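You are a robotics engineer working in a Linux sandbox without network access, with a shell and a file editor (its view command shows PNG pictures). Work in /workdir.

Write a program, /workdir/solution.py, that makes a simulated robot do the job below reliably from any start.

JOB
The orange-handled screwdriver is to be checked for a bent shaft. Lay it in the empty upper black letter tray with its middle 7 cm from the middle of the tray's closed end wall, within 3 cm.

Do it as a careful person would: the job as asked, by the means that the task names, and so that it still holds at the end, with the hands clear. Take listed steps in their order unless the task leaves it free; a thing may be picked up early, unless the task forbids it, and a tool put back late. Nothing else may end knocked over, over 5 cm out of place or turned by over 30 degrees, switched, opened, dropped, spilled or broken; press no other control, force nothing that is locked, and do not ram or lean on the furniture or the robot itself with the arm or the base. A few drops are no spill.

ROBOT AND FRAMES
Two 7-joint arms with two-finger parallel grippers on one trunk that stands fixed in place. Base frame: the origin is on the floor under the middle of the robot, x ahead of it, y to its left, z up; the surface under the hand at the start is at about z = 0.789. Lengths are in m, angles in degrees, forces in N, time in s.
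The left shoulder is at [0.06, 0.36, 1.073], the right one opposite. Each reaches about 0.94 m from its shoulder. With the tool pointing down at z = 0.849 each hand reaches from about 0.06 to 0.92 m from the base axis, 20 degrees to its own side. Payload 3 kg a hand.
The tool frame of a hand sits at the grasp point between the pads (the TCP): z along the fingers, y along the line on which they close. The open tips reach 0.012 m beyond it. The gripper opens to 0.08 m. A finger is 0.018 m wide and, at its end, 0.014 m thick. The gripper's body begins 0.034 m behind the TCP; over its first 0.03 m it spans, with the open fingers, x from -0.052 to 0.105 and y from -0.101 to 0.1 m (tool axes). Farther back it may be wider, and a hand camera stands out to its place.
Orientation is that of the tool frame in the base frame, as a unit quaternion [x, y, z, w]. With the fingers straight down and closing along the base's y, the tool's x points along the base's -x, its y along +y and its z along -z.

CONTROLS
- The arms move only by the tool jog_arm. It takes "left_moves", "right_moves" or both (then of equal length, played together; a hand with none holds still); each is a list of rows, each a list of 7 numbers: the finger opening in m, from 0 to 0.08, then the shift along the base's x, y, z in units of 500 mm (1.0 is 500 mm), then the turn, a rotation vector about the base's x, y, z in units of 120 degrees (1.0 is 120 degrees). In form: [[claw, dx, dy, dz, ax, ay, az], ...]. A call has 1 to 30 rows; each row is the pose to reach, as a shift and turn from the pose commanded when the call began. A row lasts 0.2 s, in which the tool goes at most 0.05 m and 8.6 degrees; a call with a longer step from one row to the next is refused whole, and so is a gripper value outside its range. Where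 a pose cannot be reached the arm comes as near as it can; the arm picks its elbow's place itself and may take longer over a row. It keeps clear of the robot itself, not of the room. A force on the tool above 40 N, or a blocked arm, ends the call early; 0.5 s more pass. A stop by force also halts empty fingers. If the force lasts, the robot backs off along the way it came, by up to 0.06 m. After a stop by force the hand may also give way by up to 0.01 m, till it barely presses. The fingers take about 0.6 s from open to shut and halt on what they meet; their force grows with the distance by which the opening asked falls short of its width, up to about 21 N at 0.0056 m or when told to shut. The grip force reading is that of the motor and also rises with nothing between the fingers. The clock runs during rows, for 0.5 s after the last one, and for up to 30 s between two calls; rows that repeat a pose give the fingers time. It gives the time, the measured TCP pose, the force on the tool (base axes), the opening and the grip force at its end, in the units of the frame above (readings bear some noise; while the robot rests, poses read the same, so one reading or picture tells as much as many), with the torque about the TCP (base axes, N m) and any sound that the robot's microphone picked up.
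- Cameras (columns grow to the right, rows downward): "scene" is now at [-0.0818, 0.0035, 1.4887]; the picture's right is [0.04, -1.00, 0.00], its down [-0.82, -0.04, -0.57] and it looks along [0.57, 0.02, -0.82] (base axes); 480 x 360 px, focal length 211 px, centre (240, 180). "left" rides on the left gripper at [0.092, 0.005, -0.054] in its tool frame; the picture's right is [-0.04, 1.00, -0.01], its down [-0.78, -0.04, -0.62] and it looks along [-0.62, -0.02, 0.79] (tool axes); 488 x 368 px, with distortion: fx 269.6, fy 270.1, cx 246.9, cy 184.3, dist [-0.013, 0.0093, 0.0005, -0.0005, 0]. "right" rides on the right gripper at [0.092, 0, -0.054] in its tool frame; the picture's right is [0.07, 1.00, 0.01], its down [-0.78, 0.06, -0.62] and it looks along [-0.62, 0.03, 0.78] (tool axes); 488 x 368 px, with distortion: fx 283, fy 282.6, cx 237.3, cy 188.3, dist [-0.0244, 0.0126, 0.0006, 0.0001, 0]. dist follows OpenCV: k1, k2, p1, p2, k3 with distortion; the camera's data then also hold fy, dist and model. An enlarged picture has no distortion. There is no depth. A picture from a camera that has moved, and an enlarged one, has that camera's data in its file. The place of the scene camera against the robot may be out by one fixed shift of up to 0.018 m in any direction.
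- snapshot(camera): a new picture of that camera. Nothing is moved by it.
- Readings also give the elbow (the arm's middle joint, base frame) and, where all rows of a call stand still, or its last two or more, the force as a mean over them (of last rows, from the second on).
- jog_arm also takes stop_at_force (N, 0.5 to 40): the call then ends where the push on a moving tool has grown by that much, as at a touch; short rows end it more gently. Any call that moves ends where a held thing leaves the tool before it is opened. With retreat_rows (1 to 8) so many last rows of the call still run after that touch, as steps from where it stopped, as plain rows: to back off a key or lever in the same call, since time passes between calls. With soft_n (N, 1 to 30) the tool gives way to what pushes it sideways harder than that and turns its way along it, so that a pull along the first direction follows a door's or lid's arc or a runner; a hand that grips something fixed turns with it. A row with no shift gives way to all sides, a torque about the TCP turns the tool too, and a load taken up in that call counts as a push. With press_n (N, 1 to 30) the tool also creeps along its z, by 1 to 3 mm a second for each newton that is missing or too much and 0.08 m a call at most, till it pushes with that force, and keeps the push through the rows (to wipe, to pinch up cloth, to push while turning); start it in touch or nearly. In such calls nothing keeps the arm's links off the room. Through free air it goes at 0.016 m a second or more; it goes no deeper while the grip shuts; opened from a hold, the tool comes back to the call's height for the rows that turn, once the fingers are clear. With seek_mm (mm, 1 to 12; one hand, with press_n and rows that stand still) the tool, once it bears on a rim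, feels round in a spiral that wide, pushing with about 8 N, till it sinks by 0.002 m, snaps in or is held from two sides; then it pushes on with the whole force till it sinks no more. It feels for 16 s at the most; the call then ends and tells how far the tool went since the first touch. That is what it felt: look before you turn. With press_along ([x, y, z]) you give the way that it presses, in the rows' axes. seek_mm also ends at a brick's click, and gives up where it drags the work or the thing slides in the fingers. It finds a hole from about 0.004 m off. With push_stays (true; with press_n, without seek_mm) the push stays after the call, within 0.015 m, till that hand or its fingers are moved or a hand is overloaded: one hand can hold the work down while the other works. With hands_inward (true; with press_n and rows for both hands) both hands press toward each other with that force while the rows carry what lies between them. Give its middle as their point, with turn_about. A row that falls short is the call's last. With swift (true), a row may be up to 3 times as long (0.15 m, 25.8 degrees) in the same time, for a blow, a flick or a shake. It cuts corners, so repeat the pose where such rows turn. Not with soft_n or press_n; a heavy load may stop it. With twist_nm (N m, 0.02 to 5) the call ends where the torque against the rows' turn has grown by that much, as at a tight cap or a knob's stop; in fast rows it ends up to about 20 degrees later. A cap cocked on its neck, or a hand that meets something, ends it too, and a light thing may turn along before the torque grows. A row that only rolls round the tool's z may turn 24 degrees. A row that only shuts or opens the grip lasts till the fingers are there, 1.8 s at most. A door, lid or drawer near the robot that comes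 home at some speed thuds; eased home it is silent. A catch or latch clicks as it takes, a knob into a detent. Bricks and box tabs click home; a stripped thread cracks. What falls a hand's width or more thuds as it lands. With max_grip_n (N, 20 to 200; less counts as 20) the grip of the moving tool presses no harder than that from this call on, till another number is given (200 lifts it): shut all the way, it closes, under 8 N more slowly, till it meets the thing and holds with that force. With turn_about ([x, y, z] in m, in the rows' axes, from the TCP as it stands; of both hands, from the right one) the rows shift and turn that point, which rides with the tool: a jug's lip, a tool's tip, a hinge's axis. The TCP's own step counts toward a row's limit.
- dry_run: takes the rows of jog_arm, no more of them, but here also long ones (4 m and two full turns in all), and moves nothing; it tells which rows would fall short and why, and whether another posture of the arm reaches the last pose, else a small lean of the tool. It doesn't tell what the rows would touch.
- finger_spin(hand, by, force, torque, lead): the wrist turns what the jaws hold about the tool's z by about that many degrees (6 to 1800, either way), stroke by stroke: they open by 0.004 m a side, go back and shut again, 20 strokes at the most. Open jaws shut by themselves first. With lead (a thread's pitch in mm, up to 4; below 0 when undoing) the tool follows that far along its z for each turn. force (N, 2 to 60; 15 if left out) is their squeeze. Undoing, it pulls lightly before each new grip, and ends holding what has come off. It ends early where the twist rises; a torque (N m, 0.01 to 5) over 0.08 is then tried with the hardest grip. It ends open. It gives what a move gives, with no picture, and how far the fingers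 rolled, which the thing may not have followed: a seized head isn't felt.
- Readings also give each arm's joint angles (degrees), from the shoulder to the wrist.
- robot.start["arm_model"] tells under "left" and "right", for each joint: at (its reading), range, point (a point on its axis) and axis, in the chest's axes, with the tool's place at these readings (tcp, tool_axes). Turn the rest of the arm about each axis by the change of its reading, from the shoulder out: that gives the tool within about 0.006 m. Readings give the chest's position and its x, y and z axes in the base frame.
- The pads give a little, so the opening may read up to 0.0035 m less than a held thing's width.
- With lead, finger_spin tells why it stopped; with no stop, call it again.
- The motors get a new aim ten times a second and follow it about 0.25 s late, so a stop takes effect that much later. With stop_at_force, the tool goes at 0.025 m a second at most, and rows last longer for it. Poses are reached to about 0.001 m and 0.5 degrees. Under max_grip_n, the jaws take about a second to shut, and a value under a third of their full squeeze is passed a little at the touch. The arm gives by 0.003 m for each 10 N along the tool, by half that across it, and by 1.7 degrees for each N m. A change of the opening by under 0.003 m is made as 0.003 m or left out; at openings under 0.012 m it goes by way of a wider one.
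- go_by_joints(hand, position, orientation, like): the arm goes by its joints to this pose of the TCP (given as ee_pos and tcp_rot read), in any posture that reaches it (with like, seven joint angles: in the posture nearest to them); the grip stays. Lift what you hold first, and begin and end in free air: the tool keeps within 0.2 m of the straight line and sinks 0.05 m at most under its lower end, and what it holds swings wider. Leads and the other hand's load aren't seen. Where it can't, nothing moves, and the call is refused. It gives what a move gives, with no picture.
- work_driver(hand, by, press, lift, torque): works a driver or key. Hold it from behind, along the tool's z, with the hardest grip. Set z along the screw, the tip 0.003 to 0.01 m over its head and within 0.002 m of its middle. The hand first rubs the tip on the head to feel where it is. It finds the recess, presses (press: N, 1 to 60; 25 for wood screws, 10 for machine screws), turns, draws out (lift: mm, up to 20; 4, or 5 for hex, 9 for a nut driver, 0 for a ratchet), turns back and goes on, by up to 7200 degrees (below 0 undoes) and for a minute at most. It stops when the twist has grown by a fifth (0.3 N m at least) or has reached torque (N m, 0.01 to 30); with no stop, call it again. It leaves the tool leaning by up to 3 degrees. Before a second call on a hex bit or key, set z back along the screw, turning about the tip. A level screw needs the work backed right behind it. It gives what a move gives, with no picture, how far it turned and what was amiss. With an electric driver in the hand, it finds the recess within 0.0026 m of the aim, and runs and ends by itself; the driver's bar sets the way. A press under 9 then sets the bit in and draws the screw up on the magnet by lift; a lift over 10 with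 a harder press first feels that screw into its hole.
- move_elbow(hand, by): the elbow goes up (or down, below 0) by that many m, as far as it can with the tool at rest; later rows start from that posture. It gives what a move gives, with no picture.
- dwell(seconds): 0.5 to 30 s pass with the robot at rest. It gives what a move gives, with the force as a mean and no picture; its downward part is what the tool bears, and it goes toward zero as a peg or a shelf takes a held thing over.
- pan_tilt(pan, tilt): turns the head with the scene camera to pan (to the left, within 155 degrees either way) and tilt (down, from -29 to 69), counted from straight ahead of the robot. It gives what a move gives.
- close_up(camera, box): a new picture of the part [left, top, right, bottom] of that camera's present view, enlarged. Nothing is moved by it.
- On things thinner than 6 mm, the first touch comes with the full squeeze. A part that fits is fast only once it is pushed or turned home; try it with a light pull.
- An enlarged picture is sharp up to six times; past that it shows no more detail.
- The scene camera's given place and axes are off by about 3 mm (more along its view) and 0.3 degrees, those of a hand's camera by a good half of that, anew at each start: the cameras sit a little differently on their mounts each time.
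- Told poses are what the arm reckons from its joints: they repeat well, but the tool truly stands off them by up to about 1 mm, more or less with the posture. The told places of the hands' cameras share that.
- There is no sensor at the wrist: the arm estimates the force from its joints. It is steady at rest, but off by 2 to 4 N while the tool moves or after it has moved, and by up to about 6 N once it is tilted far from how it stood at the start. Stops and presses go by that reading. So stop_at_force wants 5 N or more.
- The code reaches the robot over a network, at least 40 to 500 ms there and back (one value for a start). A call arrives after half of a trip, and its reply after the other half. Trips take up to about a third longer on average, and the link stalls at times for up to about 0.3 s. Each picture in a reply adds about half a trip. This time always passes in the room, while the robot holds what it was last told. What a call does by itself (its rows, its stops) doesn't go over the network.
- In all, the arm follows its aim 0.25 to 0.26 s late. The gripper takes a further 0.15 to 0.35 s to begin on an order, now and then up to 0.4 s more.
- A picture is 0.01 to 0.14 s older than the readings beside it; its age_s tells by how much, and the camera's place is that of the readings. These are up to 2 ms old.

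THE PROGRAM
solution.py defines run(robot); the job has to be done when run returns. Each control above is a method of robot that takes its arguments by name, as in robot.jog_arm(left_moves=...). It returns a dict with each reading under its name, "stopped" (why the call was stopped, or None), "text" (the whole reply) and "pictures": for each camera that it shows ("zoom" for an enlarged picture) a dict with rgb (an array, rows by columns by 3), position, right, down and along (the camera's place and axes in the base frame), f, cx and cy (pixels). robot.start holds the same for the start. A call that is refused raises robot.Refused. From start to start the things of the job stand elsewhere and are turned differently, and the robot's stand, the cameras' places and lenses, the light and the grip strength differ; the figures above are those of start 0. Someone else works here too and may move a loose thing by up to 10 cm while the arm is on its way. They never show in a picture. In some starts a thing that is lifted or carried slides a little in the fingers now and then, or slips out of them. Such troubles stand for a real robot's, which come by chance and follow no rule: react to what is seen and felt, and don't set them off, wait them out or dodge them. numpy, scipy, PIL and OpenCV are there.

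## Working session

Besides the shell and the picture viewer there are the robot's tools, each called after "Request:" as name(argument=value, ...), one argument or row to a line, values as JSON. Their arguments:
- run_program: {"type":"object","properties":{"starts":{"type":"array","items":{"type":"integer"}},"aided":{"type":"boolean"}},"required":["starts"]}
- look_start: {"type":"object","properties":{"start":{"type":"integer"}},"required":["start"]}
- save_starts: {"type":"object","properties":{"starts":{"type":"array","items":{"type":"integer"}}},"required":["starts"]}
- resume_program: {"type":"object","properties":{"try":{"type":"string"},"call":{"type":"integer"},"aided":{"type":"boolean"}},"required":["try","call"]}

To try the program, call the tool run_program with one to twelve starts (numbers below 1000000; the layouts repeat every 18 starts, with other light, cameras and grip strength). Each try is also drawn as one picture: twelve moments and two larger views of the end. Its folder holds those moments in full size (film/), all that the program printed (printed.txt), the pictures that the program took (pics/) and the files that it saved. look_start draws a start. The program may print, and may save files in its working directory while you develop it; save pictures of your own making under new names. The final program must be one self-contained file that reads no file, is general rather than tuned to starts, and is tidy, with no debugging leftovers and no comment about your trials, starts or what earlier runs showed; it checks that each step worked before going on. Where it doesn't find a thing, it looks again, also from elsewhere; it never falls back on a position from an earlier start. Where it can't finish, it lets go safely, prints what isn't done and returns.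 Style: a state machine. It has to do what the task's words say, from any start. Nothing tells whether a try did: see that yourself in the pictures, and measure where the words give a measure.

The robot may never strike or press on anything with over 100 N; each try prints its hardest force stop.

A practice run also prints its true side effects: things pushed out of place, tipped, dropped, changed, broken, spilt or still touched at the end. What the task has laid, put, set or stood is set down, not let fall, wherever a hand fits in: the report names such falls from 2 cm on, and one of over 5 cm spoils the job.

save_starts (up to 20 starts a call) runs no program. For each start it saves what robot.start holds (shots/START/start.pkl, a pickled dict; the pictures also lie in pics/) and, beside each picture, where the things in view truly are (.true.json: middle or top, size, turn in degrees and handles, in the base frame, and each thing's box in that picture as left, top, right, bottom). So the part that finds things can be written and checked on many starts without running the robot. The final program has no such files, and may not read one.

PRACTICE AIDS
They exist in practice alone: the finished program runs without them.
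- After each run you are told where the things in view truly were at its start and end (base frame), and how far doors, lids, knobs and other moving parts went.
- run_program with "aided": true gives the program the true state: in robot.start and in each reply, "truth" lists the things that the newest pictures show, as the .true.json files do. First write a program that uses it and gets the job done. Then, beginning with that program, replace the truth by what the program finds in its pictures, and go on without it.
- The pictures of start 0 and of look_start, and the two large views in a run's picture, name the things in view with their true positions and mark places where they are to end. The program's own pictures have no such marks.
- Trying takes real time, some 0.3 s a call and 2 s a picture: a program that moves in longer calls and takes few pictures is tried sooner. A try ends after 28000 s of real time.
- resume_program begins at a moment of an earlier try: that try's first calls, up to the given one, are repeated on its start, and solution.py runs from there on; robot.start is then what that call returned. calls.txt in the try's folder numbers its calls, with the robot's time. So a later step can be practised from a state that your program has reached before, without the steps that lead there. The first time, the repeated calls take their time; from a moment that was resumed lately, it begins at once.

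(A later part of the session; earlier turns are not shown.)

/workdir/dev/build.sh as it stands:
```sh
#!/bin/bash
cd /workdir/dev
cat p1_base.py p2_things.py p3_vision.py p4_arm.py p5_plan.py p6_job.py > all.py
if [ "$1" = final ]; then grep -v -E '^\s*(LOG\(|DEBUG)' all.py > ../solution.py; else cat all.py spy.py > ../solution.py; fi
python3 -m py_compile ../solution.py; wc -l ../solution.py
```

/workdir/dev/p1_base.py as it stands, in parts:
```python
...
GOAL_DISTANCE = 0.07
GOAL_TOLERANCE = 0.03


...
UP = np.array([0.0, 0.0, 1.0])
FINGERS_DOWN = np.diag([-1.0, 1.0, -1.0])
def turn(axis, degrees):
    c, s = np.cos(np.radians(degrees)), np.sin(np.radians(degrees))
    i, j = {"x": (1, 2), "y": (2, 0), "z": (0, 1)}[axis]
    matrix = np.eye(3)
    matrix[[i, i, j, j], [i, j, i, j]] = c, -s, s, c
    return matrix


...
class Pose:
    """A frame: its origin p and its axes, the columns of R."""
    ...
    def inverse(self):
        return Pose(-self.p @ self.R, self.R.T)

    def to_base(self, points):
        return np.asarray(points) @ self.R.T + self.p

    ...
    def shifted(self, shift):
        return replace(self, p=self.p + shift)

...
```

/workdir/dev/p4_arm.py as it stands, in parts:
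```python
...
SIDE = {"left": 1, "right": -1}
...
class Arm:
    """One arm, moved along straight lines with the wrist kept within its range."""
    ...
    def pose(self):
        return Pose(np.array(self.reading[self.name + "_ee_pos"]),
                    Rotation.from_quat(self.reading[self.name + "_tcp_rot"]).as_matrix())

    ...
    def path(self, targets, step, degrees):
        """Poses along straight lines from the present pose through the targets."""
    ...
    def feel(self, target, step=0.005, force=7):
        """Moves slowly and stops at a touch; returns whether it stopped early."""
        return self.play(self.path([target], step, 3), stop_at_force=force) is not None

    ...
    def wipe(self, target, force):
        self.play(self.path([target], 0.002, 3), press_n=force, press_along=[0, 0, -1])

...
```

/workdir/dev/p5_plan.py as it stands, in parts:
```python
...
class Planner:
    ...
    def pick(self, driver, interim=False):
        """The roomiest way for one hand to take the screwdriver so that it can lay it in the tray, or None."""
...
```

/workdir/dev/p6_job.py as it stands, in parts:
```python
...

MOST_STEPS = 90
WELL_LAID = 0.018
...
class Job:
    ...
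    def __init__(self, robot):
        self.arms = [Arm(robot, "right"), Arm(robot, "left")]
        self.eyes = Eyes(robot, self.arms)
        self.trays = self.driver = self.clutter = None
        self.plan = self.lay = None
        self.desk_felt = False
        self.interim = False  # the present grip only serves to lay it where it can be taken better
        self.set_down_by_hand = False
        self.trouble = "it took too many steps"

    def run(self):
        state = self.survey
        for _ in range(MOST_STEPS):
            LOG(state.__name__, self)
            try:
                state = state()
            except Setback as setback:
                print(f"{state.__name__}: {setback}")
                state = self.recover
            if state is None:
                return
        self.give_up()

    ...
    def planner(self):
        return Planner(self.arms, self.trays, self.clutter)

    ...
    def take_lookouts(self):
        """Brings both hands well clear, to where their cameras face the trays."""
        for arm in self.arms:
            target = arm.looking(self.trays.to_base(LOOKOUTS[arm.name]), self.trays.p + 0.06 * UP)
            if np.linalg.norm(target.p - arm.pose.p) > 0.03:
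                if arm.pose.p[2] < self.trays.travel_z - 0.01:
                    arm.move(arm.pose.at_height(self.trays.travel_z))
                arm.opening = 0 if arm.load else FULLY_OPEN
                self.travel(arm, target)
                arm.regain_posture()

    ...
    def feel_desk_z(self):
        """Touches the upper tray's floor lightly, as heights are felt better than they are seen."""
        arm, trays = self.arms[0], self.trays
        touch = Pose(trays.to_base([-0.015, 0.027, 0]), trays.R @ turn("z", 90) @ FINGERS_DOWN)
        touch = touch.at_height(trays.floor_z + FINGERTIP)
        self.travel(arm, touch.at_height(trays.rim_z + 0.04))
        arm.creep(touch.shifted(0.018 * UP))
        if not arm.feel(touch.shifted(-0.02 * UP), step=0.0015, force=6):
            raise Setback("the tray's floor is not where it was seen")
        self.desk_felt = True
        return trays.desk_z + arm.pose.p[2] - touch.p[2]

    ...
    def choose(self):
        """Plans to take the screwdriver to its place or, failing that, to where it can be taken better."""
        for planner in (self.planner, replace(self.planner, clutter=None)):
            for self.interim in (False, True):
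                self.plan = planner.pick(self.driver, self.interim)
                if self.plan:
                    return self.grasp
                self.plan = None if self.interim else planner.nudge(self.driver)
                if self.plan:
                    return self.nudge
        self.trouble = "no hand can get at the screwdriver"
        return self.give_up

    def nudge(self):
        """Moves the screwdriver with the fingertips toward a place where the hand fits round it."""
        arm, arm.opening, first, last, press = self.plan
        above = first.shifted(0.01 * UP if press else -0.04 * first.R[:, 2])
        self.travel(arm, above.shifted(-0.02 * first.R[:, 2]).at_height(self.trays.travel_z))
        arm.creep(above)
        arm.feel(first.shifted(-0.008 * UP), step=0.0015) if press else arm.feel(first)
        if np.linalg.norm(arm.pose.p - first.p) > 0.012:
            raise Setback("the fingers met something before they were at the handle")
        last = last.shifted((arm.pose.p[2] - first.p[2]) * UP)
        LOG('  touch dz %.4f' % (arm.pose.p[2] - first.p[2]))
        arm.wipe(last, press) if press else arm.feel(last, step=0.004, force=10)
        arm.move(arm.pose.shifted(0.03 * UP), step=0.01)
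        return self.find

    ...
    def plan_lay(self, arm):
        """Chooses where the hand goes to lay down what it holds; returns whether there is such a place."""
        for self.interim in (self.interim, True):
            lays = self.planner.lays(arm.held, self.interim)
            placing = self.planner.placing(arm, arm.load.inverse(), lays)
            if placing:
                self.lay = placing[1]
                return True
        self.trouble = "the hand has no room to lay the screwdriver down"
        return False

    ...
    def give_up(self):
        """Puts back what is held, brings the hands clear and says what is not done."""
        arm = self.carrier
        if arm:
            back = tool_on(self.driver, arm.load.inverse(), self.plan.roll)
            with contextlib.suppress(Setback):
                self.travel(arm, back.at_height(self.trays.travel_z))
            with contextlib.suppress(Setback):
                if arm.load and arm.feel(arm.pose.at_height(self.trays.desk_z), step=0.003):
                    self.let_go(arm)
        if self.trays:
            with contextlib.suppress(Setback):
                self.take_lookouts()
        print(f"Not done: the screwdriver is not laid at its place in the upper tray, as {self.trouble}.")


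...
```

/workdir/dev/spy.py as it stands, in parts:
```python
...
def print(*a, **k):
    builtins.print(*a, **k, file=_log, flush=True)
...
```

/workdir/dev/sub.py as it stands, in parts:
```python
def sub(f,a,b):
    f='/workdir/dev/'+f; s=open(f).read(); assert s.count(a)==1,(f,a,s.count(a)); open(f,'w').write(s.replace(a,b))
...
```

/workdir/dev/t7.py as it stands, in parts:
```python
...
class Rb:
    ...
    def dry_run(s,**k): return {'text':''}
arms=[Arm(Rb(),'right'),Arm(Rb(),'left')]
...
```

```bash
cd /workdir; cat dev/p5_plan.py dev/spy.py dev/sub.py dev/show.py
```

```text
# ---------------------------------------------------------------- planning

LEAST_ROOM = 0.007
AMPLE_ROOM = 0.013
TRAVEL_ROOM = 0.025
NUDGE_ALLOWANCE = 0.004
CLUTTER_HEIGHT = 0.03
GRIP_DEPTH = 0.005
GRASP_PLAY = 0.026
RELEASE_PLAY = 0.012

# A grip is the tool's pose in the screwdriver's frame. The hand may roll about the round handle with any grip.
Pick = namedtuple("Pick", "arm opening grip roll")
Nudge = namedtuple("Nudge", "arm opening first last press")


def grip_at(driver, station, reverse, pitch):
    """The pads on either side of the handle; the hand's camera is over the cap or, in reverse, over the shaft."""
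    R = turn("y", pitch - Driver.RESTING_DIP) @ turn("z", 180 * reverse) @ FINGERS_DOWN
    return Pose(np.array([station * driver.length, 0, 0]) - GRIP_DEPTH * R[:, 2], R)


def tool_on(driver, grip, roll):
    return driver @ Pose(np.zeros(3), turn("x", roll)) @ grip


def leaning(away, lean, slant=0):
    """The hand with its flat side and camera facing that way, leaning over to it and slanted across it."""
    return turn("z", heading(away)) @ turn("x", slant) @ turn("y", lean) @ turn("z", 180) @ FINGERS_DOWN


def pushing_strokes(driver, away, travel):
    """Strokes that push the handle from behind, below its middle: cost, opening, first and last pose, press."""
    surface = spatial.cKDTree(driver.skin())
    level = driver.handle[2] - 0.45 * driver.radius
    # Cost, opening, station, offset, slant: both fingers as a fence, close together, one alone, slanted for reach.
    pushers = [(0, 0.3 * driver.length, -0.22, 0, 0), (0.2, 0.02, -0.22, 0, 0), (0.4, 0.02, -0.33, 0, 0),
               (0.5, FULLY_OPEN, -0.27, 0.047, 0), (0.5, FULLY_OPEN, -0.27, -0.047, 0),
               (0.8, 0.013, -0.33, 0, 18), (0.8, 0.013, -0.33, 0, -18)]
    for pusher, lean, gap in itertools.product(pushers, (0, 10, 18, 25, 30), (0.009, 0.005)):
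        cost, opening, station, offset, slant = pusher
        tips = np.vstack(fingers(opening))
        first, last = (Pose(driver.at([station, 0, 0]) - offset * R[:, 1], R).at_height(level - min(tips @ R[2]))
                       for R in (leaning(away, lean, slant), leaning(away, 0, slant)))
        behind = 0.06
        for _ in range(12):
            behind -= surface.query(first.to_base(tips) - behind * away)[0].min() - gap
        if behind > 0:
            yield (cost + 0.02 * lean + 120 * (0.009 - gap), opening, first.shifted(-behind * away),
                   last.shifted((travel - driver.thickness / 2 - 0.009) * away), 0)


def rolling_strokes(driver, away):
    """Strokes that roll the handle a little under the fingertips' edge, where no finger fits behind it."""
    edge, radius, end = np.array([0.009, 0, FINGERTIP]), driver.thickness / 2, np.radians(25)
    for lean, start in itertools.product((10, 20, 30, 40), np.radians([-35, -18, 0])):
        R = leaning(away, lean)
        first, last = (Pose(driver.at([-0.35, 0, 0]) - R @ edge
                            + radius * ((angle - start + np.sin(angle)) * away + np.cos(angle) * UP), R)
                       for angle in (start, end))
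        yield 4 + 2.5 * start + 0.01 * lean + abs(away @ driver.R[:, 0]), 0.013, first, last, 8


def tightness(room):
    """0 with ample room, 1 with the least that will do."""
    return max(0, (AMPLE_ROOM - room) / (AMPLE_ROOM - LEAST_ROOM))


def cheapest(options, room):
    """The best of (cost, ...) options after adding the tightness of their room; None if all are too tight."""
    best = None
    for cost, *rest in sorted(options, key=lambda option: option[0]):
        if best and cost >= best[0]:
            break
        tight = tightness(room(*rest))
        if tight <= 1 and (not best or cost + tight < best[0]):
            best = (cost + tight, *rest)
    return best


@dataclass
class Planner:
    """Chooses poses and ways that keep the hand clear of the trays, the desk and what stands on it."""
    arms: list
    trays: Trays
    clutter: spatial.cKDTree = None

    def room(self, points):
        room = self.trays.wall_distance(points).min()
        if self.clutter is not None:
            above = np.maximum(points[:, 2] - self.trays.desk_z - CLUTTER_HEIGHT, 0)
            low = above < TRAVEL_ROOM
            room = np.hypot(self.clutter.query(points[low, :2])[0], above[low]).min(initial=room)
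        return room

    def room_for_hand(self, tool, opening):
        """The hand's least distance from all round it; the fingertips may just reach the ground."""
        body, tips = tool.to_base(HAND_BODY), tool.to_base(np.vstack(fingers(opening)))
        return min(self.room(np.vstack([body, tips])), self.trays.ground_distance(body).min(),
                   LEAST_ROOM + 0.002 + 2 * self.trays.ground_distance(tips).min())

    def way(self, arm, target):
        """Poses that lead to the target above the trays, drawn back from the display as far as need be."""
        start = arm.pose.at_height(max(arm.pose.p[2], self.trays.travel_z))
        points = np.vstack([HAND_BODY[::3], *fingers(FULLY_OPEN)] + ([arm.load.skin()[::5]] if arm.load else []))
        ways = []
        for back in (0, 0.05, 0.1, 0.15, 0.2):
            stops = [start, *(pose.shifted(-back * self.trays.R[:, 0]) for pose in (start, target) if back), target]
            poses = arm.path(stops, 0.02, 6)[len(arm.path([start], 0.02, 6)) - 1:]
            rooms = [self.trays.wall_distance(pose.to_base(points)).min() for pose in poses]
            ways.append((min(rooms), stops))
            if min(rooms) > min(TRAVEL_ROOM, 0.9 * rooms[0], 0.9 * rooms[-1]):
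                break
        return max(ways, key=lambda way: way[0])[1]

    def lays(self, driver, interim):
        """Ways to lay the screwdriver down: cost, pose and the hand's roll.

        At the goal it lies aslant, as it fits neither along the tray nor well across. Interim places, in the
        tray's open half or on the desk beside it, serve for taking a better grip.
        """
        trays, floor = self.trays, self.trays.goal
        beside = np.sign(trays.to_own(driver.p)[1]) * (trays.HALF_WIDTH * trays.length + 0.13)
        if interim:
            ways = [(0, floor + trays.R @ [-back, aside, 0], side * angle, -8 * side) for back, aside, angle, side
                    in itertools.product((0.08, 0.13), (-0.015, 0, 0.015), (35, 50, 65), (1, -1))]
            ways += [(0.5 + ahead, trays.to_base([ahead, beside, 0]), angle, 0)
                     for ahead in (0, 0.06, 0.12) for angle in (0, 20, -20) if not trays.covers(driver.p)]
        else:
            ways = [(30 * back, floor - back * trays.R[:, 0], side * angle, -8 * side)
                    for back, angle, side in itertools.product((0, 0.005, 0.01), (50, 55, 60, 65), (1, -1))]
        lays = []
        for cost, middle, angle, roll in ways:
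            laid = Driver(middle, trays.R @ turn("z", angle), driver.length).resting(trays)
            room = self.room(laid.skin())
            if room > LEAST_ROOM and (not interim or laid.distance_to(driver) > 0.04):
                lays.append((cost + tightness(room), laid, roll))
        return lays

    def placing(self, arm, grip, lays):
        """The cost, tool pose and lay of the best way to lay the screwdriver down from this grip, or None."""
        options = []
        for cost, laid, roll in lays:
            tool = tool_on(laid, grip, roll)
            if arm.strain(tool) < 1:
                options.append((cost + 0.5 * arm.strain(tool), tool, laid))
        return cheapest(options, lambda tool, laid: self.room_for_hand(tool, laid.thickness + RELEASE_PLAY))

    def pick(self, driver, interim=False):
        """The roomiest way for one hand to take the screwdriver so that it can lay it in the tray, or None."""
        lays = self.lays(driver, interim)
        pitches = (0, -10, 10, -20, 20, -30, 30, -40, 40) if interim else (0, 5, -5, 10, -10, 15, -15)
        plans = []
        for arm, reverse, pitch, station in itertools.product(self.arms, (0, 1), pitches, (-0.25, -0.33)):
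            grip = grip_at(driver, station, reverse, pitch)
            options = []
            for roll, play in itertools.product((0, 8, -8, 14, -14), (GRASP_PLAY, RELEASE_PLAY)):
                strain = arm.strain(tool_on(driver, grip, roll))
                if strain < 1:
                    cost = 0.5 * strain + 0.003 * roll ** 2 + 20 * (GRASP_PLAY - play)
                    options.append((cost, tool_on(driver, grip, roll), Pick(arm, driver.thickness + play, grip, roll)))
            taking = cheapest(options, lambda tool, pick: self.room_for_hand(tool, pick.opening))
            laying = taking and self.placing(arm, grip, lays)
            if laying:
                swing = abs(arm.yaw_and_lean(taking[1].R)[0] - arm.yaw_and_lean(laying[1].R)[0])
                cost = (taking[0] + laying[0] + 0.01 * abs(pitch) + 0.002 * swing + 0.15 * reverse
                        + 6 * abs(station + 0.25) + 0.5 * self.arms.index(arm))
                plans.append((cost, taking[2], taking[1], laying[1]))
        high = self.trays.travel_z
        for _, pick, take, lay in sorted(plans, key=lambda plan: plan[0])[:12]:
            if pick.arm.reaches(take.at_height(high), take, take.at_height(high), lay.at_height(high), lay):
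                return pick
        return None

    def push_needed(self, driver, away):
        """How far the screwdriver has to go that way to leave the hand room; None if it can't get there."""
        grips = [grip_at(driver, Driver.GRIP, reverse, 0) for reverse in (0, 1)]
        inside = self.trays.covers(driver.handle)
        rolls, play, room = ((8, -8), RELEASE_PLAY, LEAST_ROOM) if inside else ((0,), GRASP_PLAY, 0.011)
        least = min(self.room(driver.skin()), LEAST_ROOM) - 0.002
        for travel in np.arange(0.02, 0.135, 0.01):
            moved = driver.shifted(travel * away)
            if self.room(moved.skin()) < least or self.trays.covers(moved.handle + 0.03 * away) != inside:
                return None
            tools = [tool_on(moved.shifted(-0.01 * away), grip, roll) for grip in grips for roll in rolls]
            if any(self.room_for_hand(tool, driver.thickness + play) > room for tool in tools):
                return travel
        return None

    def ways_out(self, driver):
        """The directions, each with its distance, in which the screwdriver can be moved to where a hand fits."""
        ahead, aside = self.trays.R[:, 0], self.trays.R[:, 1]
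        for away in (aside, -aside, -ahead, driver.R[:, 1], -driver.R[:, 1]):
            toward_edge = away @ ahead < -0.4 and self.trays.to_own(driver.handle)[0] < 0
            travel = abs(away @ driver.R[:, 0]) < 0.8 and not toward_edge and self.push_needed(driver, away)
            if travel:
                yield away, travel

    def nudge(self, driver):
        """The best stroke of the fingertips that moves the screwdriver out of a narrow place, or None."""
        options = []
        for away, travel in self.ways_out(driver):
            strokes = [*pushing_strokes(driver, away, travel), *rolling_strokes(driver, away)]
            for cost, opening, first, last, press in strokes:
                for arm in self.arms:
                    if max(arm.strain(first), arm.strain(last)) < 1:
                        options.append((cost + self.arms.index(arm), Nudge(arm, opening, first, last, press)))
        for _ in range(10):
            best = cheapest(options, lambda nudge: NUDGE_ALLOWANCE + min(
                self.room_for_hand(tool, nudge.opening) for tool in (nudge.first, nudge.last)))
            if not best:
                break
            nudge = best[1]
            if nudge.arm.reaches(nudge.first.at_height(self.trays.travel_z), nudge.first, nudge.last):
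                return nudge
            options = [option for option in options if option[1] is not nudge]
        return None

import builtins, pickle, traceback
_log = open('log.txt', 'w')
def print(*a, **k):
    builtins.print(*a, **k, file=_log, flush=True)
class Spy:
    def __init__(s, r):
        s.r = r; s.start = r.start; s.Refused = r.Refused; s.T = {}; s.pics = []; s.tag = ''; s.last = r.start; s.prev={}; s.job=None; s.note(r.start, 'start')
    def note(s, rep, n):
        if 'clock' in rep: s.last = rep
        for t in rep.get('truth', []):
            s.T[t['name']] = t
            if t['name'] in ('cross screwdriver','upper letter tray','keyboard'):
                k = (t['centre'], t['yaw'], t['tilt'])
                o = s.prev.get(t['name'])
                if o and np.abs(np.subtract(o[0],k[0])).max()<0.0025 and abs(o[1]-k[1])<2.5: continue
                if True:
                    L=s.last; tool=Pose(np.array(L['right_ee_pos']), Rotation.from_quat(L['right_tcp_rot']).as_matrix())
                    print('    T', L['clock'], n, t['name'][:11], *k, *( [(tool.to_own([t['centre'],t['handles'][0]])*1000).round().astype(int).tolist(), L['right_grip_width']] if 'handles' in t else []))
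                s.prev[t['name']] = k
        if rep.get('stopped'): print('    STOP', rep['clock'], rep['stopped'].replace('the force on the tool changed by as much as was asked; the commanded pose now lies on the row\'s line, as far along as the tool got','force'), rep.get('right_force'), rep['right_grip_width'])
        for l in rep['text'].split('\n'):
            if 'sound' in l or 'hear' in l or 'thud' in l: print('    SND', l)
    def __getattr__(s, n):
        def f(**k):
            rep = getattr(s.r, n)(**k); s.note(rep, n)
            for c in rep['pictures'].values():
                j=s.job; flat=lambda t: t and (t.p,t.R,t.length)
                s.pics.append(dict(c, tag=s.tag, camera=k.get('camera'), truth=dict(s.T), state=(flat(j.trays),flat(j.driver),dict(j.eyes.errors),flat(j.arms[0].load)), reading={a: b for a, b in s.last.items() if a not in ('pictures', 'truth', 'text','arm_model')}))
            return rep
        return f
def LOG(tag, job=None):
    line = tag
    if job:
        if not tag.startswith(' '): SPY.tag = tag
        SPY.job = job; line += ' t=%.0f p=%d' % (SPY.last['clock'], len(SPY.pics))
        a, b = SPY.T.get('cross screwdriver'), SPY.T.get('upper letter tray')
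        if b and job.trays and tag in ('find', '  before touch'):
            line += ' trayerr %s %.1f L%.0f' % (((job.trays.p - [*b['centre'][:2], b['foot_top_z'][0] - b['size'][2]]) * 1000).round(1), heading(job.trays.R[:, 0]) - b['yaw'], 1000 * (job.trays.length - b['size'][0]))
        if a and job.driver and tag in ('choose', 'finish', '  seen'):
            line += ' drverr %s %.1f L%.0f dip %.0f' % (((job.driver.p - a['centre']) * 1000).round(1), (heading(job.driver.R[:, 0]) - heading(np.array(a['centre'])-a['handles'][0]) + 180) % 360 - 180, 1000 * (job.driver.length - a['size'][0]), job.driver.dip)
        if job.driver and tag in ('choose', 'finish', 'give_up'): line += ' at %s yaw %.0f' % (job.trays.to_own(job.driver.handle).round(3), heading(job.driver.R[:, 0]))
        p = job.plan
        if tag == 'grasp': line += ' %s rev %d pitch %.0f roll %d op %.3f interim %d' % (p.arm.name, p.grip.R[0,0]>0, np.degrees(np.arcsin(-p.grip.R[0,2]))+3.5, p.roll, p.opening, job.interim)
        if tag == 'nudge': line += ' %s press %d op %.3f lean %.0f go %s' % (p.arm.name, p.press, p.opening, np.degrees(np.arccos(-p.first.R[2,2])), (p.last.p-p.first.p).round(3))
    print(line)
def run(robot):
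    global SPY
    SPY = Spy(robot)
    try: Job(SPY).run()
    except Exception: print(traceback.format_exc()); builtins.print('CRASH')
    finally: pickle.dump(SPY.pics, open('pics.pkl', 'wb'))
def sub(f,a,b):
    f='/workdir/dev/'+f; s=open(f).read(); assert s.count(a)==1,(f,a,s.count(a)); open(f,'w').write(s.replace(a,b))
def between(f,a,b,new):
    f='/workdir/dev/'+f; s=open(f).read(); i=s.index(a); j=s.index(b,i); open(f,'w').write(s[:i]+new+s[j:])
import pickle,cv2,numpy as np,sys
P=pickle.load(open(f'runs/{sys.argv[1]}/pics.pkl','rb'))
sel=sys.argv[2].split(',') if len(sys.argv)>2 else None
ims=[]
for i,p in enumerate(P):
    if sel is None or p['tag'] in sel or str(i) in sel:
        im=cv2.resize(p['rgb'][:,:,::-1],(400,300),interpolation=cv2.INTER_AREA); cv2.putText(im,f"{i} {p['tag']} {p['reading']['clock']}",(5,18),0,.6,(0,255,0),2); ims.append(im)
while len(ims)%3: ims.append(0*ims[0])
cv2.imwrite('dev/a.png',np.vstack([np.hstack(ims[i:i+3]) for i in range(0,len(ims),3)]))
```

```bash
cd /workdir; cut -c1-200 runs/011_start34/log.txt | grep -v '^left_'; cut -c1-220 runs/011_start34/calls.txt | sed -n 10,32p; ls runs/011_start34
```

```text
    T 0.0 start cross screw [0.869, -0.104, 0.815] 6.0 0 [[-295, 136, 287], [-237, 130, 288]] 0.0799
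    T 0.0 start upper lette [0.65, 0.179, 0.893] 6.0 0
    T 0.0 start keyboard [0.703, -0.443, 0.813] -86.0 0
survey t=0 p=0
  share 0.96
  before touch t=13 p=4 trayerr [-1.7  1.  -1. ] -0.2 L-0
    STOP 28.8 stopped in row 15 (right hand): force [-0.6, 0.3, 1.6] 0.0799
find t=29 p=4 trayerr [-1.8  1.  -0.9] -0.2 L-0
  short [-0.    -0.001 -0.035] clock: 30.5
find: the right arm did not arrive: fell short
recover t=30 p=4
find t=30 p=4 trayerr [-1.8  1.  -0.9] -0.2 L-0
  short [-0.002 -0.    -0.023] clock: 31.6
find: the right arm did not arrive: fell short
recover t=32 p=4
find t=32 p=4 trayerr [-1.8  1.  -0.9] -0.2 L-0
  short [-0.    -0.002 -0.012] clock: 32.5
find: the right arm did not arrive: fell short
recover t=32 p=4
find t=32 p=4 trayerr [-1.8  1.  -0.9] -0.2 L-0
  trays scene 1.00 0.0001 far 1.00
  driver share 0.99 L 0.210 -> 0.209
choose t=46 p=7 drverr [-1.4  0.9 -3.5] -0.2 L-0 dip 3 at [ 0.136 -0.304  0.016] yaw 6
grasp t=46 p=7 right rev 0 pitch 0 roll 0 op 0.060 interim 0
  again 0.94 d 0.0009
  width 0.0333 of 0.0336
  gripped
carry t=62 p=9
    T 65.1 jog_arm cross screw [0.869, -0.104, 0.969] 5.0 11 [[-72, 0, 9], [-13, 0, 9]] 0.0323
    T 67.5 jog_arm cross screw [0.781, -0.07, 0.817] 7.0 15 [[-88, -47, 166], [-31, -31, 164]] 0.0
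    STOP 67.5 stopped in row 9 (right hand): the held thing left the tool; the commanded pose is now the measured one [0.7, 0.0, 0.4] 0.0
carry: the screwdriver slipped out of the fingers
recover t=68 p=9
find t=68 p=9 trayerr [-1.8  1.  -0.9] -0.2 L-0
    T 71.3 jog_arm cross screw [0.781, -0.074, 0.815] 8.0 0 [[-75, -263, 393], [-47, -213, 390]] 0.0799
  trays scene 1.00 0.0001 far 1.00
  driver share 0.98 L 0.209 -> 0.209
choose t=76 p=12 drverr [-1.4  0.  -3.6] -0.3 L-0 dip 3 at [ 0.051 -0.268  0.016] yaw 8
grasp t=76 p=12 right rev 0 pitch 0 roll 0 op 0.060 interim 0
  again 0.93 d 0.0011
  width 0.0333 of 0.0336
  gripped
carry t=94 p=14
    T 97.3 jog_arm cross screw [0.781, -0.074, 0.972] 8.0 0 [[-70, 1, 6], [-13, 0, 6]] 0.0333
    T 101.7 jog_arm cross screw [0.739, 0.191, 0.973] 71.0 5 [[-71, 0, 6], [-13, 0, 7]] 0.033
  slide [(1, 61), (-5, 43), (3, 69), (-12, 38), (16, 51), (-24, 8), (25, 59)]
  trays left 0.88 0.0004 far 0.88
set_down t=102 p=16
    T 107.1 jog_arm cross screw [0.739, 0.191, 0.887] 72.0 4 [[-71, 0, 7], [-13, 0, 7]] 0.033
    T 110.3 jog_arm cross screw [0.74, 0.192, 0.881] 72.0 4 [[-71, 0, 6], [-13, 1, 7]] 0.033
    STOP 110.3 stopped in row 12 (right hand): force [-0.9, 0.0, 1.4] 0.033
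  dz 0.0011
    T 112.3 jog_arm cross screw [0.746, 0.189, 0.88] 70.0 22 [[-70, -7, 8], [-13, -5, 8]] 0.0459
find t=114 p=16 trayerr [-1.8  1.   0.1] -0.2 L-0
  trays scene 1.00 0.0002 far 1.00
  driver share 0.93 L 0.209 -> 0.209
finish t=125 p=19 drverr [-0.7 -1.9 -3. ] 1.9 L-0 dip 3 at [ 0.075 -0.052  0.081] yaw 71
Done: the screwdriver lies in the upper tray, 0.8 cm from the place asked for.
10 21.2 s jog_arm
11 24.9 s jog_arm
12 28.8 s jog_arm
13 30.5 s jog_arm
14 31.6 s jog_arm
15 32.5 s jog_arm
16 33.7 s jog_arm
17 37.5 s jog_arm
18 38.9 s jog_arm
19 39.2 s close_up
20 39.7 s close_up
21 45.6 s jog_arm
22 45.9 s close_up
23 46.9 s dry_run
24 47.2 s dry_run
25 47.5 s dry_run
26 49.3 s jog_arm
27 54.2 s jog_arm
28 55.6 s jog_arm
29 56.0 s close_up
30 57.8 s jog_arm
31 60.2 s jog_arm
32 62.2 s jog_arm
calls.txt
film
film.png
log.txt
pics
pics.pkl
printed.txt
solution.py
```

```bash
cd /workdir; cp solution.py /tmp/sol_dev.py; cat > solution.py <<'EOF'
def run(robot):
    print(robot.start["text"])
    rows=[[0.08,0,0,0.06*k,0,0,0] for k in (1,2,3,4)]
    print(robot.dry_run(right_moves=rows)["text"])
    r=robot.jog_arm(right_moves=rows)
    print(r["text"])
    r=robot.dwell(seconds=1)
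    print(r["text"])
EOF
```

```text
(no output)
```

Request:
resume_program(
  try="011_start34",
  call=12,
  aided=true,
)

```text
start 34: the program ran to its end; ended at 33 s after 3 calls; force stops 0; side effects: none; picture: runs/012_start34/film.png
truly, at the start (base frame, m): cross screwdriver middle [0.869, -0.104, 0.815], turned 6.0 degrees; upper letter tray inside top [0.65, 0.179, 0.865], turned 6.0 degrees; upper letter tray middle [0.65, 0.179, 0.893], turned 6.0 degrees; lower letter tray middle [0.65, 0.179, 0.83], turned 6.0 degrees; order form middle [0.65, 0.179, 0.803], its own corners [[0.815, 0.086, 0.802], [0.792, 0.304, 0.803], [0.485, 0.272, 0.803], [0.507, 0.055, 0.802]], 100% lying open; keyboard middle [0.703, -0.443, 0.813], turned -86.0 degrees; HDMI cable box middle [0.907, 0.223, 0.934], turned 94.0 degrees; HDMI cable box middle [0.937, 0.225, 0.934], turned 94.0 degrees
truly, at the end (base frame, m): cross screwdriver middle [0.869, -0.104, 0.815], turned 6.0 degrees; upper letter tray inside top [0.65, 0.179, 0.865], turned 6.0 degrees; upper letter tray middle [0.65, 0.179, 0.893], turned 6.0 degrees; lower letter tray middle [0.65, 0.179, 0.83], turned 6.0 degrees; order form middle [0.65, 0.179, 0.803], its own corners [[0.815, 0.086, 0.802], [0.792, 0.304, 0.803], [0.485, 0.272, 0.803], [0.507, 0.055, 0.802]], 100% lying open; cable display middle [0.977, 0.226, 0.955], turned 94.0 degrees; HDMI cable box middle [1.058, 0.234, 0.934], turned 94.0 degrees
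, 0.0, 0.15]
right_grip_width: 0.0799
right_grip_force: 0.0
right_joint angles: [42.7, 69.2, 5.4, 36.7, -5.2, 74.3, -49.9]
right_elbow: [0.2931, -0.1341, 1.1089]
right joints allow a turn about the tool's z of: [170.0, -160.0]
chest position: [0.0, -0.0001, 1.0729]
chest axes: [[1.0, 0.0, 0.0], [0.0, 1.0, 0.0], [0.0, 0.0, 1.0]]
head pan, tilt: [0.1, 46.1]
stopped in row 15 (right hand): the force on the tool changed by as much as was asked; the commanded pose now lies on the row's line, as far along as the tool got
right hand would fall short: row 3, 4 (row 3: the arm is stretched; short by 0.01 m and 0.0 degrees; no clear posture reaches the last pose from here; it does with the tool turned by [3.0, -30.0, 0.0] degrees about the base axes)
clock: 30.7
left_ee_pos: [0.5324, 0.4307, 1.141]
left_tcp_rot: [0.452, 0.875, -0.032, 0.168]
left_force: [-2.8, -0.9, 0.6]
left_ft_torque: [0.12, -0.21, 0.08]
left_grip_width: 0.0799
left_grip_force: 0.0
left_joint angles: [16.6, -24.3, -26.8, 135.2, 4.7, 53.3, -66.5]
left_elbow: [0.0102, 0.413, 1.3911]
right_ee_pos: [0.6298, 0.2048, 0.9567]
right_tcp_rot: [0.741, -0.672, 0.002, -0.002]
right_force: [-0.3, 0.9, -0.5]
right_ft_torque: [-0.05, 0.0, -0.06]
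right_grip_width: 0.0799
right_grip_force: 0.0
right_joint angles: [43.5, 69.1, 4.9, 25.0, -4.8, 85.7, -50.0]
right_elbow: [0.2901, -0.1311, 1.109]
right hand out of reach, approached as far as the arm can: row 3 (row 3: the arm is stretched; short by 0.01 m and 0.0 degrees)
right joints allow a turn about the tool's z of: [170.0, -160.0]
chest position: [0.0001, -0.0001, 1.0729]
chest axes: [[1.0, 0.0, -0.0001], [0.0, 1.0, 0.0], [0.0001, 0.0, 1.0]]
head pan, tilt: [0.1, 46.1]
clock: 32.5
left_ee_pos: [0.5323, 0.4306, 1.141]
left_tcp_rot: [0.453, 0.875, -0.033, 0.168]
left_force: [-2.8, -0.9, 0.5]
left_mean force: [-2.76, -0.94, 0.3]
left_ft_torque: [0.13, -0.21, 0.07]
left_grip_width: 0.0799
left_grip_force: 0.2
left_joint angles: [16.6, -24.3, -26.8, 135.2, 4.8, 53.3, -66.5]
left_elbow: [0.011, 0.4131, 1.391]
right_ee_pos: [0.63, 0.2044, 0.9566]
right_tcp_rot: [0.741, -0.672, 0.001, -0.001]
right_force: [-0.6, 1.5, 0.7]
right_mean force: [-0.58, 1.5, 0.79]
right_ft_torque: [-0.07, -0.03, -0.06]
right_grip_width: 0.0799
right_grip_force: 0.0
right_joint angles: [43.5, 69.0, 5.0, 25.2, -4.8, 85.7, -50.1]
right_elbow: [0.2909, -0.1319, 1.109]
chest position: [0.0, -0.0001, 1.0729]
chest axes: [[1.0, 0.0, 0.0], [0.0, 1.0, 0.0], [0.0, 0.0, 1.0]]
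head pan, tilt: [0.1, 46.1]
```

```bash
cd /workdir/dev; cat > /tmp/e.py <<'EOF'
import sys; sys.path.insert(0,'/workdir/dev')
from sub import *
sub('p6_job.py','''        arm, trays = self.arms[0], self.trays
        touch = Pose(trays.to_base([-0.015, 0.027, 0]), trays.R @ turn("z", 90) @ FINGERS_DOWN)
''','''        trays = self.trays
        arm = min(self.arms, key=lambda arm: np.linalg.norm(arm.shoulder - trays.p))
        side = SIDE[arm.name]
        touch = Pose(trays.to_base([-0.015, -0.027 * side, 0]), trays.R @ turn("z", -90 * side) @ FINGERS_DOWN)
''')
sub('p6_job.py','''                if arm.pose.p[2] < self.trays.travel_z - 0.01:''','''                if arm.pose.p[2] < self.trays.travel_z - 0.025:''')
sub('p6_job.py','''        self.arms = [Arm(robot, "right"), Arm(robot, "left")]
''','''        self.setbacks = (Setback, robot.Refused)
        self.arms = [Arm(robot, "right"), Arm(robot, "left")]
''')
sub('p6_job.py','''            except Setback as setback:''','''            except self.setbacks as setback:''')
s=open('p6_job.py').read().replace('contextlib.suppress(Setback)','contextlib.suppress(*self.setbacks)').replace('MOST_STEPS = 90','MOST_STEPS = 120'); open('p6_job.py','w').write(s)
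sub('p6_job.py','''        arm.feel(first.shifted(-0.008 * UP), step=0.0015) if press else arm.feel(first)
''','''        if press:
            arm.feel(first.shifted(-0.008 * UP), step=0.0015)
        else:
            arm.feel(first)
''')
sub('p6_job.py','''        arm.wipe(last, press) if press else arm.feel(last, step=0.004, force=10)
''','''        if press:
            arm.wipe(last, press)
        else:
            arm.feel(last, step=0.004, force=10)
''')
sub('p6_job.py','''            for self.interim in (False, True):
                self.plan = planner.pick(self.driver, self.interim)
                if self.plan:
                    return self.grasp
                self.plan = None if self.interim else planner.nudge(self.driver)
                if self.plan:
                    return self.nudge
''','''            self.plan = planner.pick(self.driver) or planner.nudge(self.driver)
            self.interim = self.plan is None
            if self.interim:
                self.plan = planner.pick(self.driver, interim=True)
            if self.plan:
                return self.nudge if isinstance(self.plan, Nudge) else self.grasp
''')
sub('p6_job.py','''        for self.interim in (self.interim, True):
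            lays = self.planner.lays(arm.held, self.interim)
            placing = self.planner.placing(arm, arm.load.inverse(), lays)
            if placing:
                self.lay = placing[1]
''','''        for interim in (self.interim, True):
            placing = self.planner.placing(arm, arm.load.inverse(), self.planner.lays(arm.held, interim))
            if placing:
                self.lay, self.interim = placing[1], interim
''')
sub('p1_base.py','GOAL_TOLERANCE = 0.03\n','')
EOF
python3 /tmp/e.py && ./build.sh; cat t7.py; cat t9.py
```

```text
1330 ../solution.py
import json,pickle,time
exec(''.join(open(f'/workdir/dev/{n}.py').read() for n in ('p1_base','p2_things','p3_vision','p4_arm','p5_plan')))
class Rb:
    start=pickle.load(open('/workdir/shots/0/start.pkl','rb')); Refused=KeyError
    def dry_run(s,**k): return {'text':''}
arms=[Arm(Rb(),'right'),Arm(Rb(),'left')]
def layout(n):
    T={}
    for c in('scene','left','right'):
        for t in json.load(open(f'/workdir/shots/{n}/pics/000_{c}.true.json'))['things']: T[t['name']]=t
    a,b,k=T['cross screwdriver'],T['upper letter tray'],T['keyboard']
    tr=Trays(np.array([*b['centre'][:2], b['foot_top_z'][0] - b['size'][2]]), turn('z', b['yaw']), b['size'][0])
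    L=a['size'][0]; ax=Driver.axis(heading(np.array(a['centre'])-a['handles'][0])); h=np.array(a['centre'])+ax*L*-.26; h[2]=tr.desk_z+.075*L
    kb=box_skin(-np.array(k['size'])/2,np.array(k['size'])/2,.005)@turn('z',k['yaw']).T+k['centre']
    return Planner(arms,tr,spatial.cKDTree(kb[:,:2])),Driver.along(h,ax,L)
def what(P,d):
    p=P.pick(d)
    if p: return 'pick %s rev %d pitch %.0f roll %d op %.3f'%(p.arm.name,p.grip.R[0,0]>0,np.degrees(np.arcsin(-p.grip.R[0,2]))+3.5,p.roll,p.opening)
    n=P.nudge(d)
    if n: return '%s %s op %.3f lean %.0f h %.3f go %s room %.4f'%('roll' if n.press else 'nudge',n.arm.name,n.opening,np.degrees(np.arccos(-n.first.R[2,2])),n.last.p[2]-.012-d.handle[2],(n.last.p-n.first.p).round(3)[:2],P.room_for_hand(n.first,n.opening))
    p=P.pick(d,True)
    return 'interim' if p else 'NONE'
if __name__=='__main__':
  for n in range(18):
    P,d=layout(n); t0=time.process_time(); print(n,what(P,d),round(time.process_time()-t0,1))
  P,d=layout(0)
  for yaw in(0,20,-20,45,-45):
    for gap in(.02,.03,.04,.05,.07):
        h=P.trays.to_base([-.08,-P.trays.length*.3685-gap,d.radius]); e=Driver.along(h,P.trays.R@Driver.axis(yaw),d.length)
        if P.room(e.skin())>0: t0=time.process_time(); print(yaw,gap,what(P,e),round(time.process_time()-t0,1))
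exec(open('/workdir/dev/t7.py').read().split("if __name__")[0])
import multiprocessing as mp,collections,sys
def one(seed):
    rng=np.random.default_rng(seed); n=seed%18; P,d=layout(n); inside=seed%5==0
    while True:
        if inside: h=P.trays.at([rng.uniform(-.3,.45),rng.uniform(-.33,.33),.197])+d.radius*UP; yaw=rng.uniform(-90,90)
        else:
            a=rng.uniform(0,6.3); h=d.handle+rng.uniform(.04,.12)*np.array([np.cos(a),np.sin(a),0]); yaw=heading(d.R[:,0])+rng.normal()*15
        e=Driver.along(h,Driver.axis(yaw),d.length)
        if P.room(e.skin())>0.001 and (P.trays.covers(e.skin())==inside).all() and P.trays.to_own(h)[0]>-.17: break
    t0=time.process_time(); w=what(P,e)
    if w=='NONE': print(seed,n,'in' if inside else 'out',P.trays.to_own(h).round(3)[:2],'yaw %.0f'%yaw,'wall %.3f kb %.3f'%(P.trays.wall_distance(h[None])[0],P.clutter.query(h[:2])[0]),'base',h[:2].round(2),'ways',len(list(P.ways_out(e))),flush=True)
    return inside,w.split()[0],time.process_time()-t0
R=mp.Pool(2).map(one,range(int(sys.argv[1])))
print(collections.Counter(r[:2] for r in R),max(r[2] for r in R))
```

Request:
run_program(
  starts=[2,3,7,8,9,12,14,15,52],
  aided=true,
)

```text
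start 2: the program ran to its end; ended at 119 s after 54 calls; force stops 0; side effects: none; picture: runs/013_start2/film.png
truly, at the start (base frame, m): cross screwdriver middle [0.593, -0.177, 0.812], turned -5.0 degrees; upper letter tray inside top [0.629, 0.159, 0.861], turned 0.0 degrees; upper letter tray middle [0.629, 0.159, 0.89], turned 0.0 degrees; lower letter tray middle [0.629, 0.159, 0.827], turned 0.0 degrees; order form middle [0.629, 0.159, 0.799], its own corners [[0.786, 0.049, 0.798], [0.785, 0.27, 0.799], [0.473, 0.269, 0.799], [0.473, 0.048, 0.798]], 100% lying open; keyboard middle [0.621, -0.472, 0.809], turned -92.0 degrees; HDMI cable box middle [0.91, 0.176, 0.932], turned 90.0 degrees; HDMI cable box middle [0.941, 0.176, 0.932], turned 90.0 degrees; cable display middle [0.95, 0.173, 0.953], turned 90.0 degrees; HDMI cable box middle [0.971, 0.176, 0.932], turned 90.0 degrees; payment leaflet middle [0.926, -0.303, 0.796], its own corners [[1.099, -0.384, 0.795], [1.06, -0.167, 0.795], [0.752, -0.222, 0.796], [0.791, -0.439, 0.796]], 100% lying open; HDMI cable box middle [1.002, 0.176, 0.932], turned 90.0 degrees; prepaid card middle [0.872, -0.027, 0.796], turned -128.0 degrees; HDMI cable box middle [1.032, 0.176, 0.932], turned 90.0 degrees
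truly, at the end (base frame, m): cross screwdriver middle [0.716, 0.156, 0.87], turned 60.0 degrees; upper letter tray inside top [0.629, 0.159, 0.861], turned 0.0 degrees; upper letter tray middle [0.629, 0.159, 0.89], turned 0.0 degrees

start 3: the program ran to its end; ended at 135 s after 72 calls; force stops 0; side effects: none; picture: runs/013_start3/film.png
truly, at the start (base frame, m): cross screwdriver middle [0.547, -0.117, 0.809], turned 12.0 degrees; upper letter tray inside top [0.646, 0.063, 0.859], turned -2.0 degrees; upper letter tray middle [0.646, 0.063, 0.887], turned -2.0 degrees; lower letter tray middle [0.646, 0.063, 0.825], turned -2.0 degrees; order form middle [0.646, 0.063, 0.797], its own corners [[0.796, -0.051, 0.797], [0.804, 0.166, 0.798], [0.496, 0.177, 0.798], [0.488, -0.041, 0.797]], 100% lying open; HDMI cable box middle [0.916, 0.064, 0.929], turned 61.0 degrees; HDMI cable box middle [0.942, 0.05, 0.929], turned 61.0 degrees; keyboard middle [0.614, -0.559, 0.807], turned -94.0 degrees; cable display middle [0.976, 0.028, 0.949], turned 61.0 degrees; HDMI cable box middle [0.969, 0.035, 0.929], turned 61.0 degrees; HDMI cable box middle [0.995, 0.02, 0.929], turned 61.0 degrees; HDMI cable box middle [1.021, 0.005, 0.929], turned 61.0 degrees
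truly, at the end (base frame, m): cross screwdriver middle [0.73, 0.055, 0.874], turned -58.0 degrees; upper letter tray inside top [0.646, 0.063, 0.859], turned -2.0 degrees; upper letter tray middle [0.646, 0.063, 0.887], turned -2.0 degrees

start 7: the program ran to its end; ended at 78 s after 44 calls; force stops 0; side effects: none; picture: runs/013_start7/film.png
truly, at the start (base frame, m): cross screwdriver middle [0.678, -0.193, 0.72], turned 5.0 degrees; upper letter tray inside top [0.646, 0.058, 0.764], turned -3.0 degrees; upper letter tray middle [0.646, 0.058, 0.79], turned -3.0 degrees; lower letter tray middle [0.646, 0.058, 0.733], turned -3.0 degrees; order form middle [0.646, 0.058, 0.708], its own corners [[0.779, -0.048, 0.708], [0.791, 0.149, 0.708], [0.512, 0.165, 0.709], [0.501, -0.032, 0.708]], 100% lying open; keyboard middle [0.625, -0.465, 0.717], turned -96.0 degrees; cable display middle [0.934, 0.047, 0.846], turned 88.0 degrees; HDMI cable box middle [0.98, 0.048, 0.827], turned 88.0 degrees
truly, at the end (base frame, m): cross screwdriver middle [0.721, 0.059, 0.78], turned 57.0 degrees; upper letter tray inside top [0.646, 0.059, 0.764], turned -3.0 degrees; upper letter tray middle [0.646, 0.059, 0.79], turned -3.0 degrees

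start 8: the program ran to its end; ended at 281 s after 369 calls; force stops 0; side effects: none; picture: runs/013_start8/film.png
truly, at the start (base frame, m): cross screwdriver middle [0.558, -0.196, 0.754], turned -23.0 degrees; upper letter tray inside top [0.593, 0.057, 0.799], turned -6.0 degrees; upper letter tray middle [0.593, 0.057, 0.825], turned -6.0 degrees; lower letter tray middle [0.593, 0.057, 0.767], turned -6.0 degrees; order form middle [0.593, 0.057, 0.741], its own corners [[0.726, -0.06, 0.741], [0.749, 0.143, 0.741], [0.461, 0.175, 0.741], [0.438, -0.029, 0.741]], 100% lying open; HDMI cable box middle [0.81, 0.038, 0.864], turned 84.0 degrees; keyboard middle [0.543, -0.516, 0.75], turned -95.0 degrees; HDMI cable box middle [0.838, 0.035, 0.864], turned 84.0 degrees; HDMI cable box middle [0.866, 0.032, 0.864], turned 84.0 degrees; cable display middle [0.875, 0.028, 0.884], turned 84.0 degrees; payment leaflet middle [0.817, -0.399, 0.738], its own corners [[0.968, -0.492, 0.738], [0.955, -0.288, 0.738], [0.666, -0.307, 0.738], [0.679, -0.511, 0.738]], 100% lying open; HDMI cable box middle [0.894, 0.029, 0.864], turned 84.0 degrees; prepaid card middle [0.753, -0.151, 0.738], turned 80.0 degrees; HDMI cable box middle [0.923, 0.026, 0.864], turned 84.0 degrees; HDMI cable box middle [0.951, 0.022, 0.864], turned 84.0 degrees
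truly, at the end (base frame, m): cross screwdriver middle [0.558, -0.196, 0.754], turned -23.0 degrees; upper letter tray inside top [0.593, 0.057, 0.799], turned -6.0 degrees; upper letter tray middle [0.593, 0.057, 0.825], turned -6.0 degrees

start 9: the program ran to its end; ended at 86 s after 42 calls; force stops 0; side effects: none; picture: runs/013_start9/film.png
truly, at the start (base frame, m): cross screwdriver middle [0.557, -0.153, 0.719], turned 18.0 degrees; upper letter tray inside top [0.619, 0.122, 0.762], turned 1.0 degrees; upper letter tray middle [0.619, 0.122, 0.787], turned 1.0 degrees; lower letter tray middle [0.619, 0.122, 0.732], turned 1.0 degrees; order form middle [0.619, 0.122, 0.707], its own corners [[0.758, 0.029, 0.707], [0.753, 0.222, 0.708], [0.48, 0.216, 0.708], [0.484, 0.022, 0.707]], 100% lying open; HDMI cable box middle [0.855, 0.129, 0.824], turned 77.0 degrees; keyboard middle [0.614, -0.459, 0.716], turned -75.0 degrees; HDMI cable box middle [0.881, 0.122, 0.824], turned 77.0 degrees; HDMI cable box middle [0.907, 0.116, 0.824], turned 77.0 degrees; cable display middle [0.915, 0.112, 0.842], turned 77.0 degrees; prepaid card middle [0.795, -0.036, 0.705], turned 40.0 degrees; HDMI cable box middle [0.933, 0.11, 0.824], turned 77.0 degrees
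truly, at the end (base frame, m): cross screwdriver middle [0.698, 0.123, 0.777], turned 55.0 degrees; upper letter tray inside top [0.619, 0.122, 0.762], turned 1.0 degrees; upper letter tray middle [0.619, 0.122, 0.787], turned 1.0 degrees

start 12: the program ran to its end; ended at 185 s after 86 calls; force stops 0; side effects: none; picture: runs/013_start12/film.png
truly, at the start (base frame, m): cross screwdriver middle [0.605, -0.086, 0.709], turned 9.0 degrees; upper letter tray inside top [0.613, 0.116, 0.754], turned 1.0 degrees; upper letter tray middle [0.613, 0.116, 0.778], turned 1.0 degrees; lower letter tray middle [0.613, 0.116, 0.723], turned 1.0 degrees; order form middle [0.613, 0.116, 0.699], its own corners [[0.751, 0.021, 0.699], [0.749, 0.214, 0.699], [0.476, 0.212, 0.699], [0.477, 0.018, 0.698]], 100% lying open; HDMI cable box middle [0.888, 0.128, 0.815], turned 68.0 degrees; keyboard middle [0.593, -0.408, 0.708], turned -73.0 degrees; HDMI cable box middle [0.913, 0.118, 0.815], turned 68.0 degrees; cable display middle [0.92, 0.113, 0.834], turned 68.0 degrees; HDMI cable box middle [0.938, 0.108, 0.815], turned 68.0 degrees; HDMI cable box middle [0.963, 0.098, 0.815], turned 68.0 degrees; HDMI cable box middle [0.987, 0.088, 0.815], turned 68.0 degrees; prepaid card middle [0.824, -0.068, 0.696], turned 15.0 degrees
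truly, at the end (base frame, m): cross screwdriver middle [0.684, 0.12, 0.76], turned 64.0 degrees; upper letter tray inside top [0.614, 0.116, 0.754], turned 1.0 degrees; upper letter tray middle [0.614, 0.116, 0.778], turned 1.0 degrees

start 14: the program ran to its end; ended at 87 s after 44 calls; force stops 0; side effects: none; picture: runs/013_start14/film.png
truly, at the start (base frame, m): cross screwdriver middle [0.798, -0.224, 0.799], turned -15.0 degrees; upper letter tray inside top [0.617, 0.062, 0.848], turned -5.0 degrees; upper letter tray middle [0.617, 0.062, 0.876], turned -5.0 degrees; computer mouse middle [0.449, -0.843, 0.802], turned -76.0 degrees; lower letter tray middle [0.617, 0.062, 0.814], turned -5.0 degrees; order form middle [0.617, 0.062, 0.786], its own corners [[0.761, -0.061, 0.786], [0.78, 0.157, 0.786], [0.472, 0.184, 0.787], [0.453, -0.033, 0.786]], 100% lying open; keyboard middle [0.551, -0.56, 0.796], turned -97.0 degrees
truly, at the end (base frame, m): cross screwdriver middle [0.704, 0.053, 0.865], turned 55.0 degrees; upper letter tray inside top [0.617, 0.062, 0.848], turned -5.0 degrees; upper letter tray middle [0.617, 0.062, 0.876], turned -5.0 degrees

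start 15: the program ran to its end; ended at 136 s after 72 calls; force stops 0; side effects: none; picture: runs/013_start15/film.png
truly, at the start (base frame, m): cross screwdriver middle [0.691, -0.143, 0.749], turned 0.0 degrees; upper letter tray inside top [0.639, 0.047, 0.796], turned -6.0 degrees; upper letter tray middle [0.639, 0.047, 0.822], turned -6.0 degrees; lower letter tray middle [0.639, 0.047, 0.763], turned -6.0 degrees; order form middle [0.639, 0.047, 0.738], its own corners [[0.772, -0.07, 0.737], [0.794, 0.133, 0.738], [0.507, 0.164, 0.738], [0.485, -0.039, 0.737]], 100% lying open; keyboard middle [0.591, -0.52, 0.747], turned -93.0 degrees; HDMI cable box middle [0.912, 0.036, 0.861], turned 67.0 degrees
truly, at the end (base frame, m): cross screwdriver middle [0.718, 0.036, 0.81], turned -65.0 degrees; upper letter tray inside top [0.64, 0.047, 0.796], turned -6.0 degrees; upper letter tray middle [0.64, 0.047, 0.822], turned -6.0 degrees

start 52: the program ran to its end; ended at 80 s after 46 calls; force stops 0; side effects: none; picture: runs/013_start52/film.png
truly, at the start (base frame, m): cross screwdriver middle [0.869, -0.104, 0.815], turned 6.0 degrees; upper letter tray inside top [0.65, 0.179, 0.865], turned 6.0 degrees; upper letter tray middle [0.65, 0.179, 0.893], turned 6.0 degrees; lower letter tray middle [0.65, 0.179, 0.83], turned 6.0 degrees; order form middle [0.65, 0.179, 0.803], its own corners [[0.815, 0.086, 0.802], [0.792, 0.303, 0.803], [0.485, 0.272, 0.803], [0.507, 0.055, 0.802]], 100% lying open; HDMI cable box middle [0.907, 0.223, 0.934], turned 94.0 degrees; HDMI cable box middle [0.937, 0.225, 0.934], turned 94.0 degrees; keyboard middle [0.703, -0.443, 0.813], turned -86.0 degrees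; prepaid card middle [0.878, 0.007, 0.8], turned 16.0 degrees; HDMI cable box middle [0.967, 0.228, 0.934], turned 94.0 degrees; cable display middle [0.977, 0.226, 0.955], turned 94.0 degrees
truly, at the end (base frame, m): cross screwdriver middle [0.738, 0.19, 0.88], turned 71.0 degrees; upper letter tray inside top [0.651, 0.18, 0.865], turned 6.0 degrees; upper letter tray middle [0.651, 0.18, 0.893], turned 6.0 degrees
```

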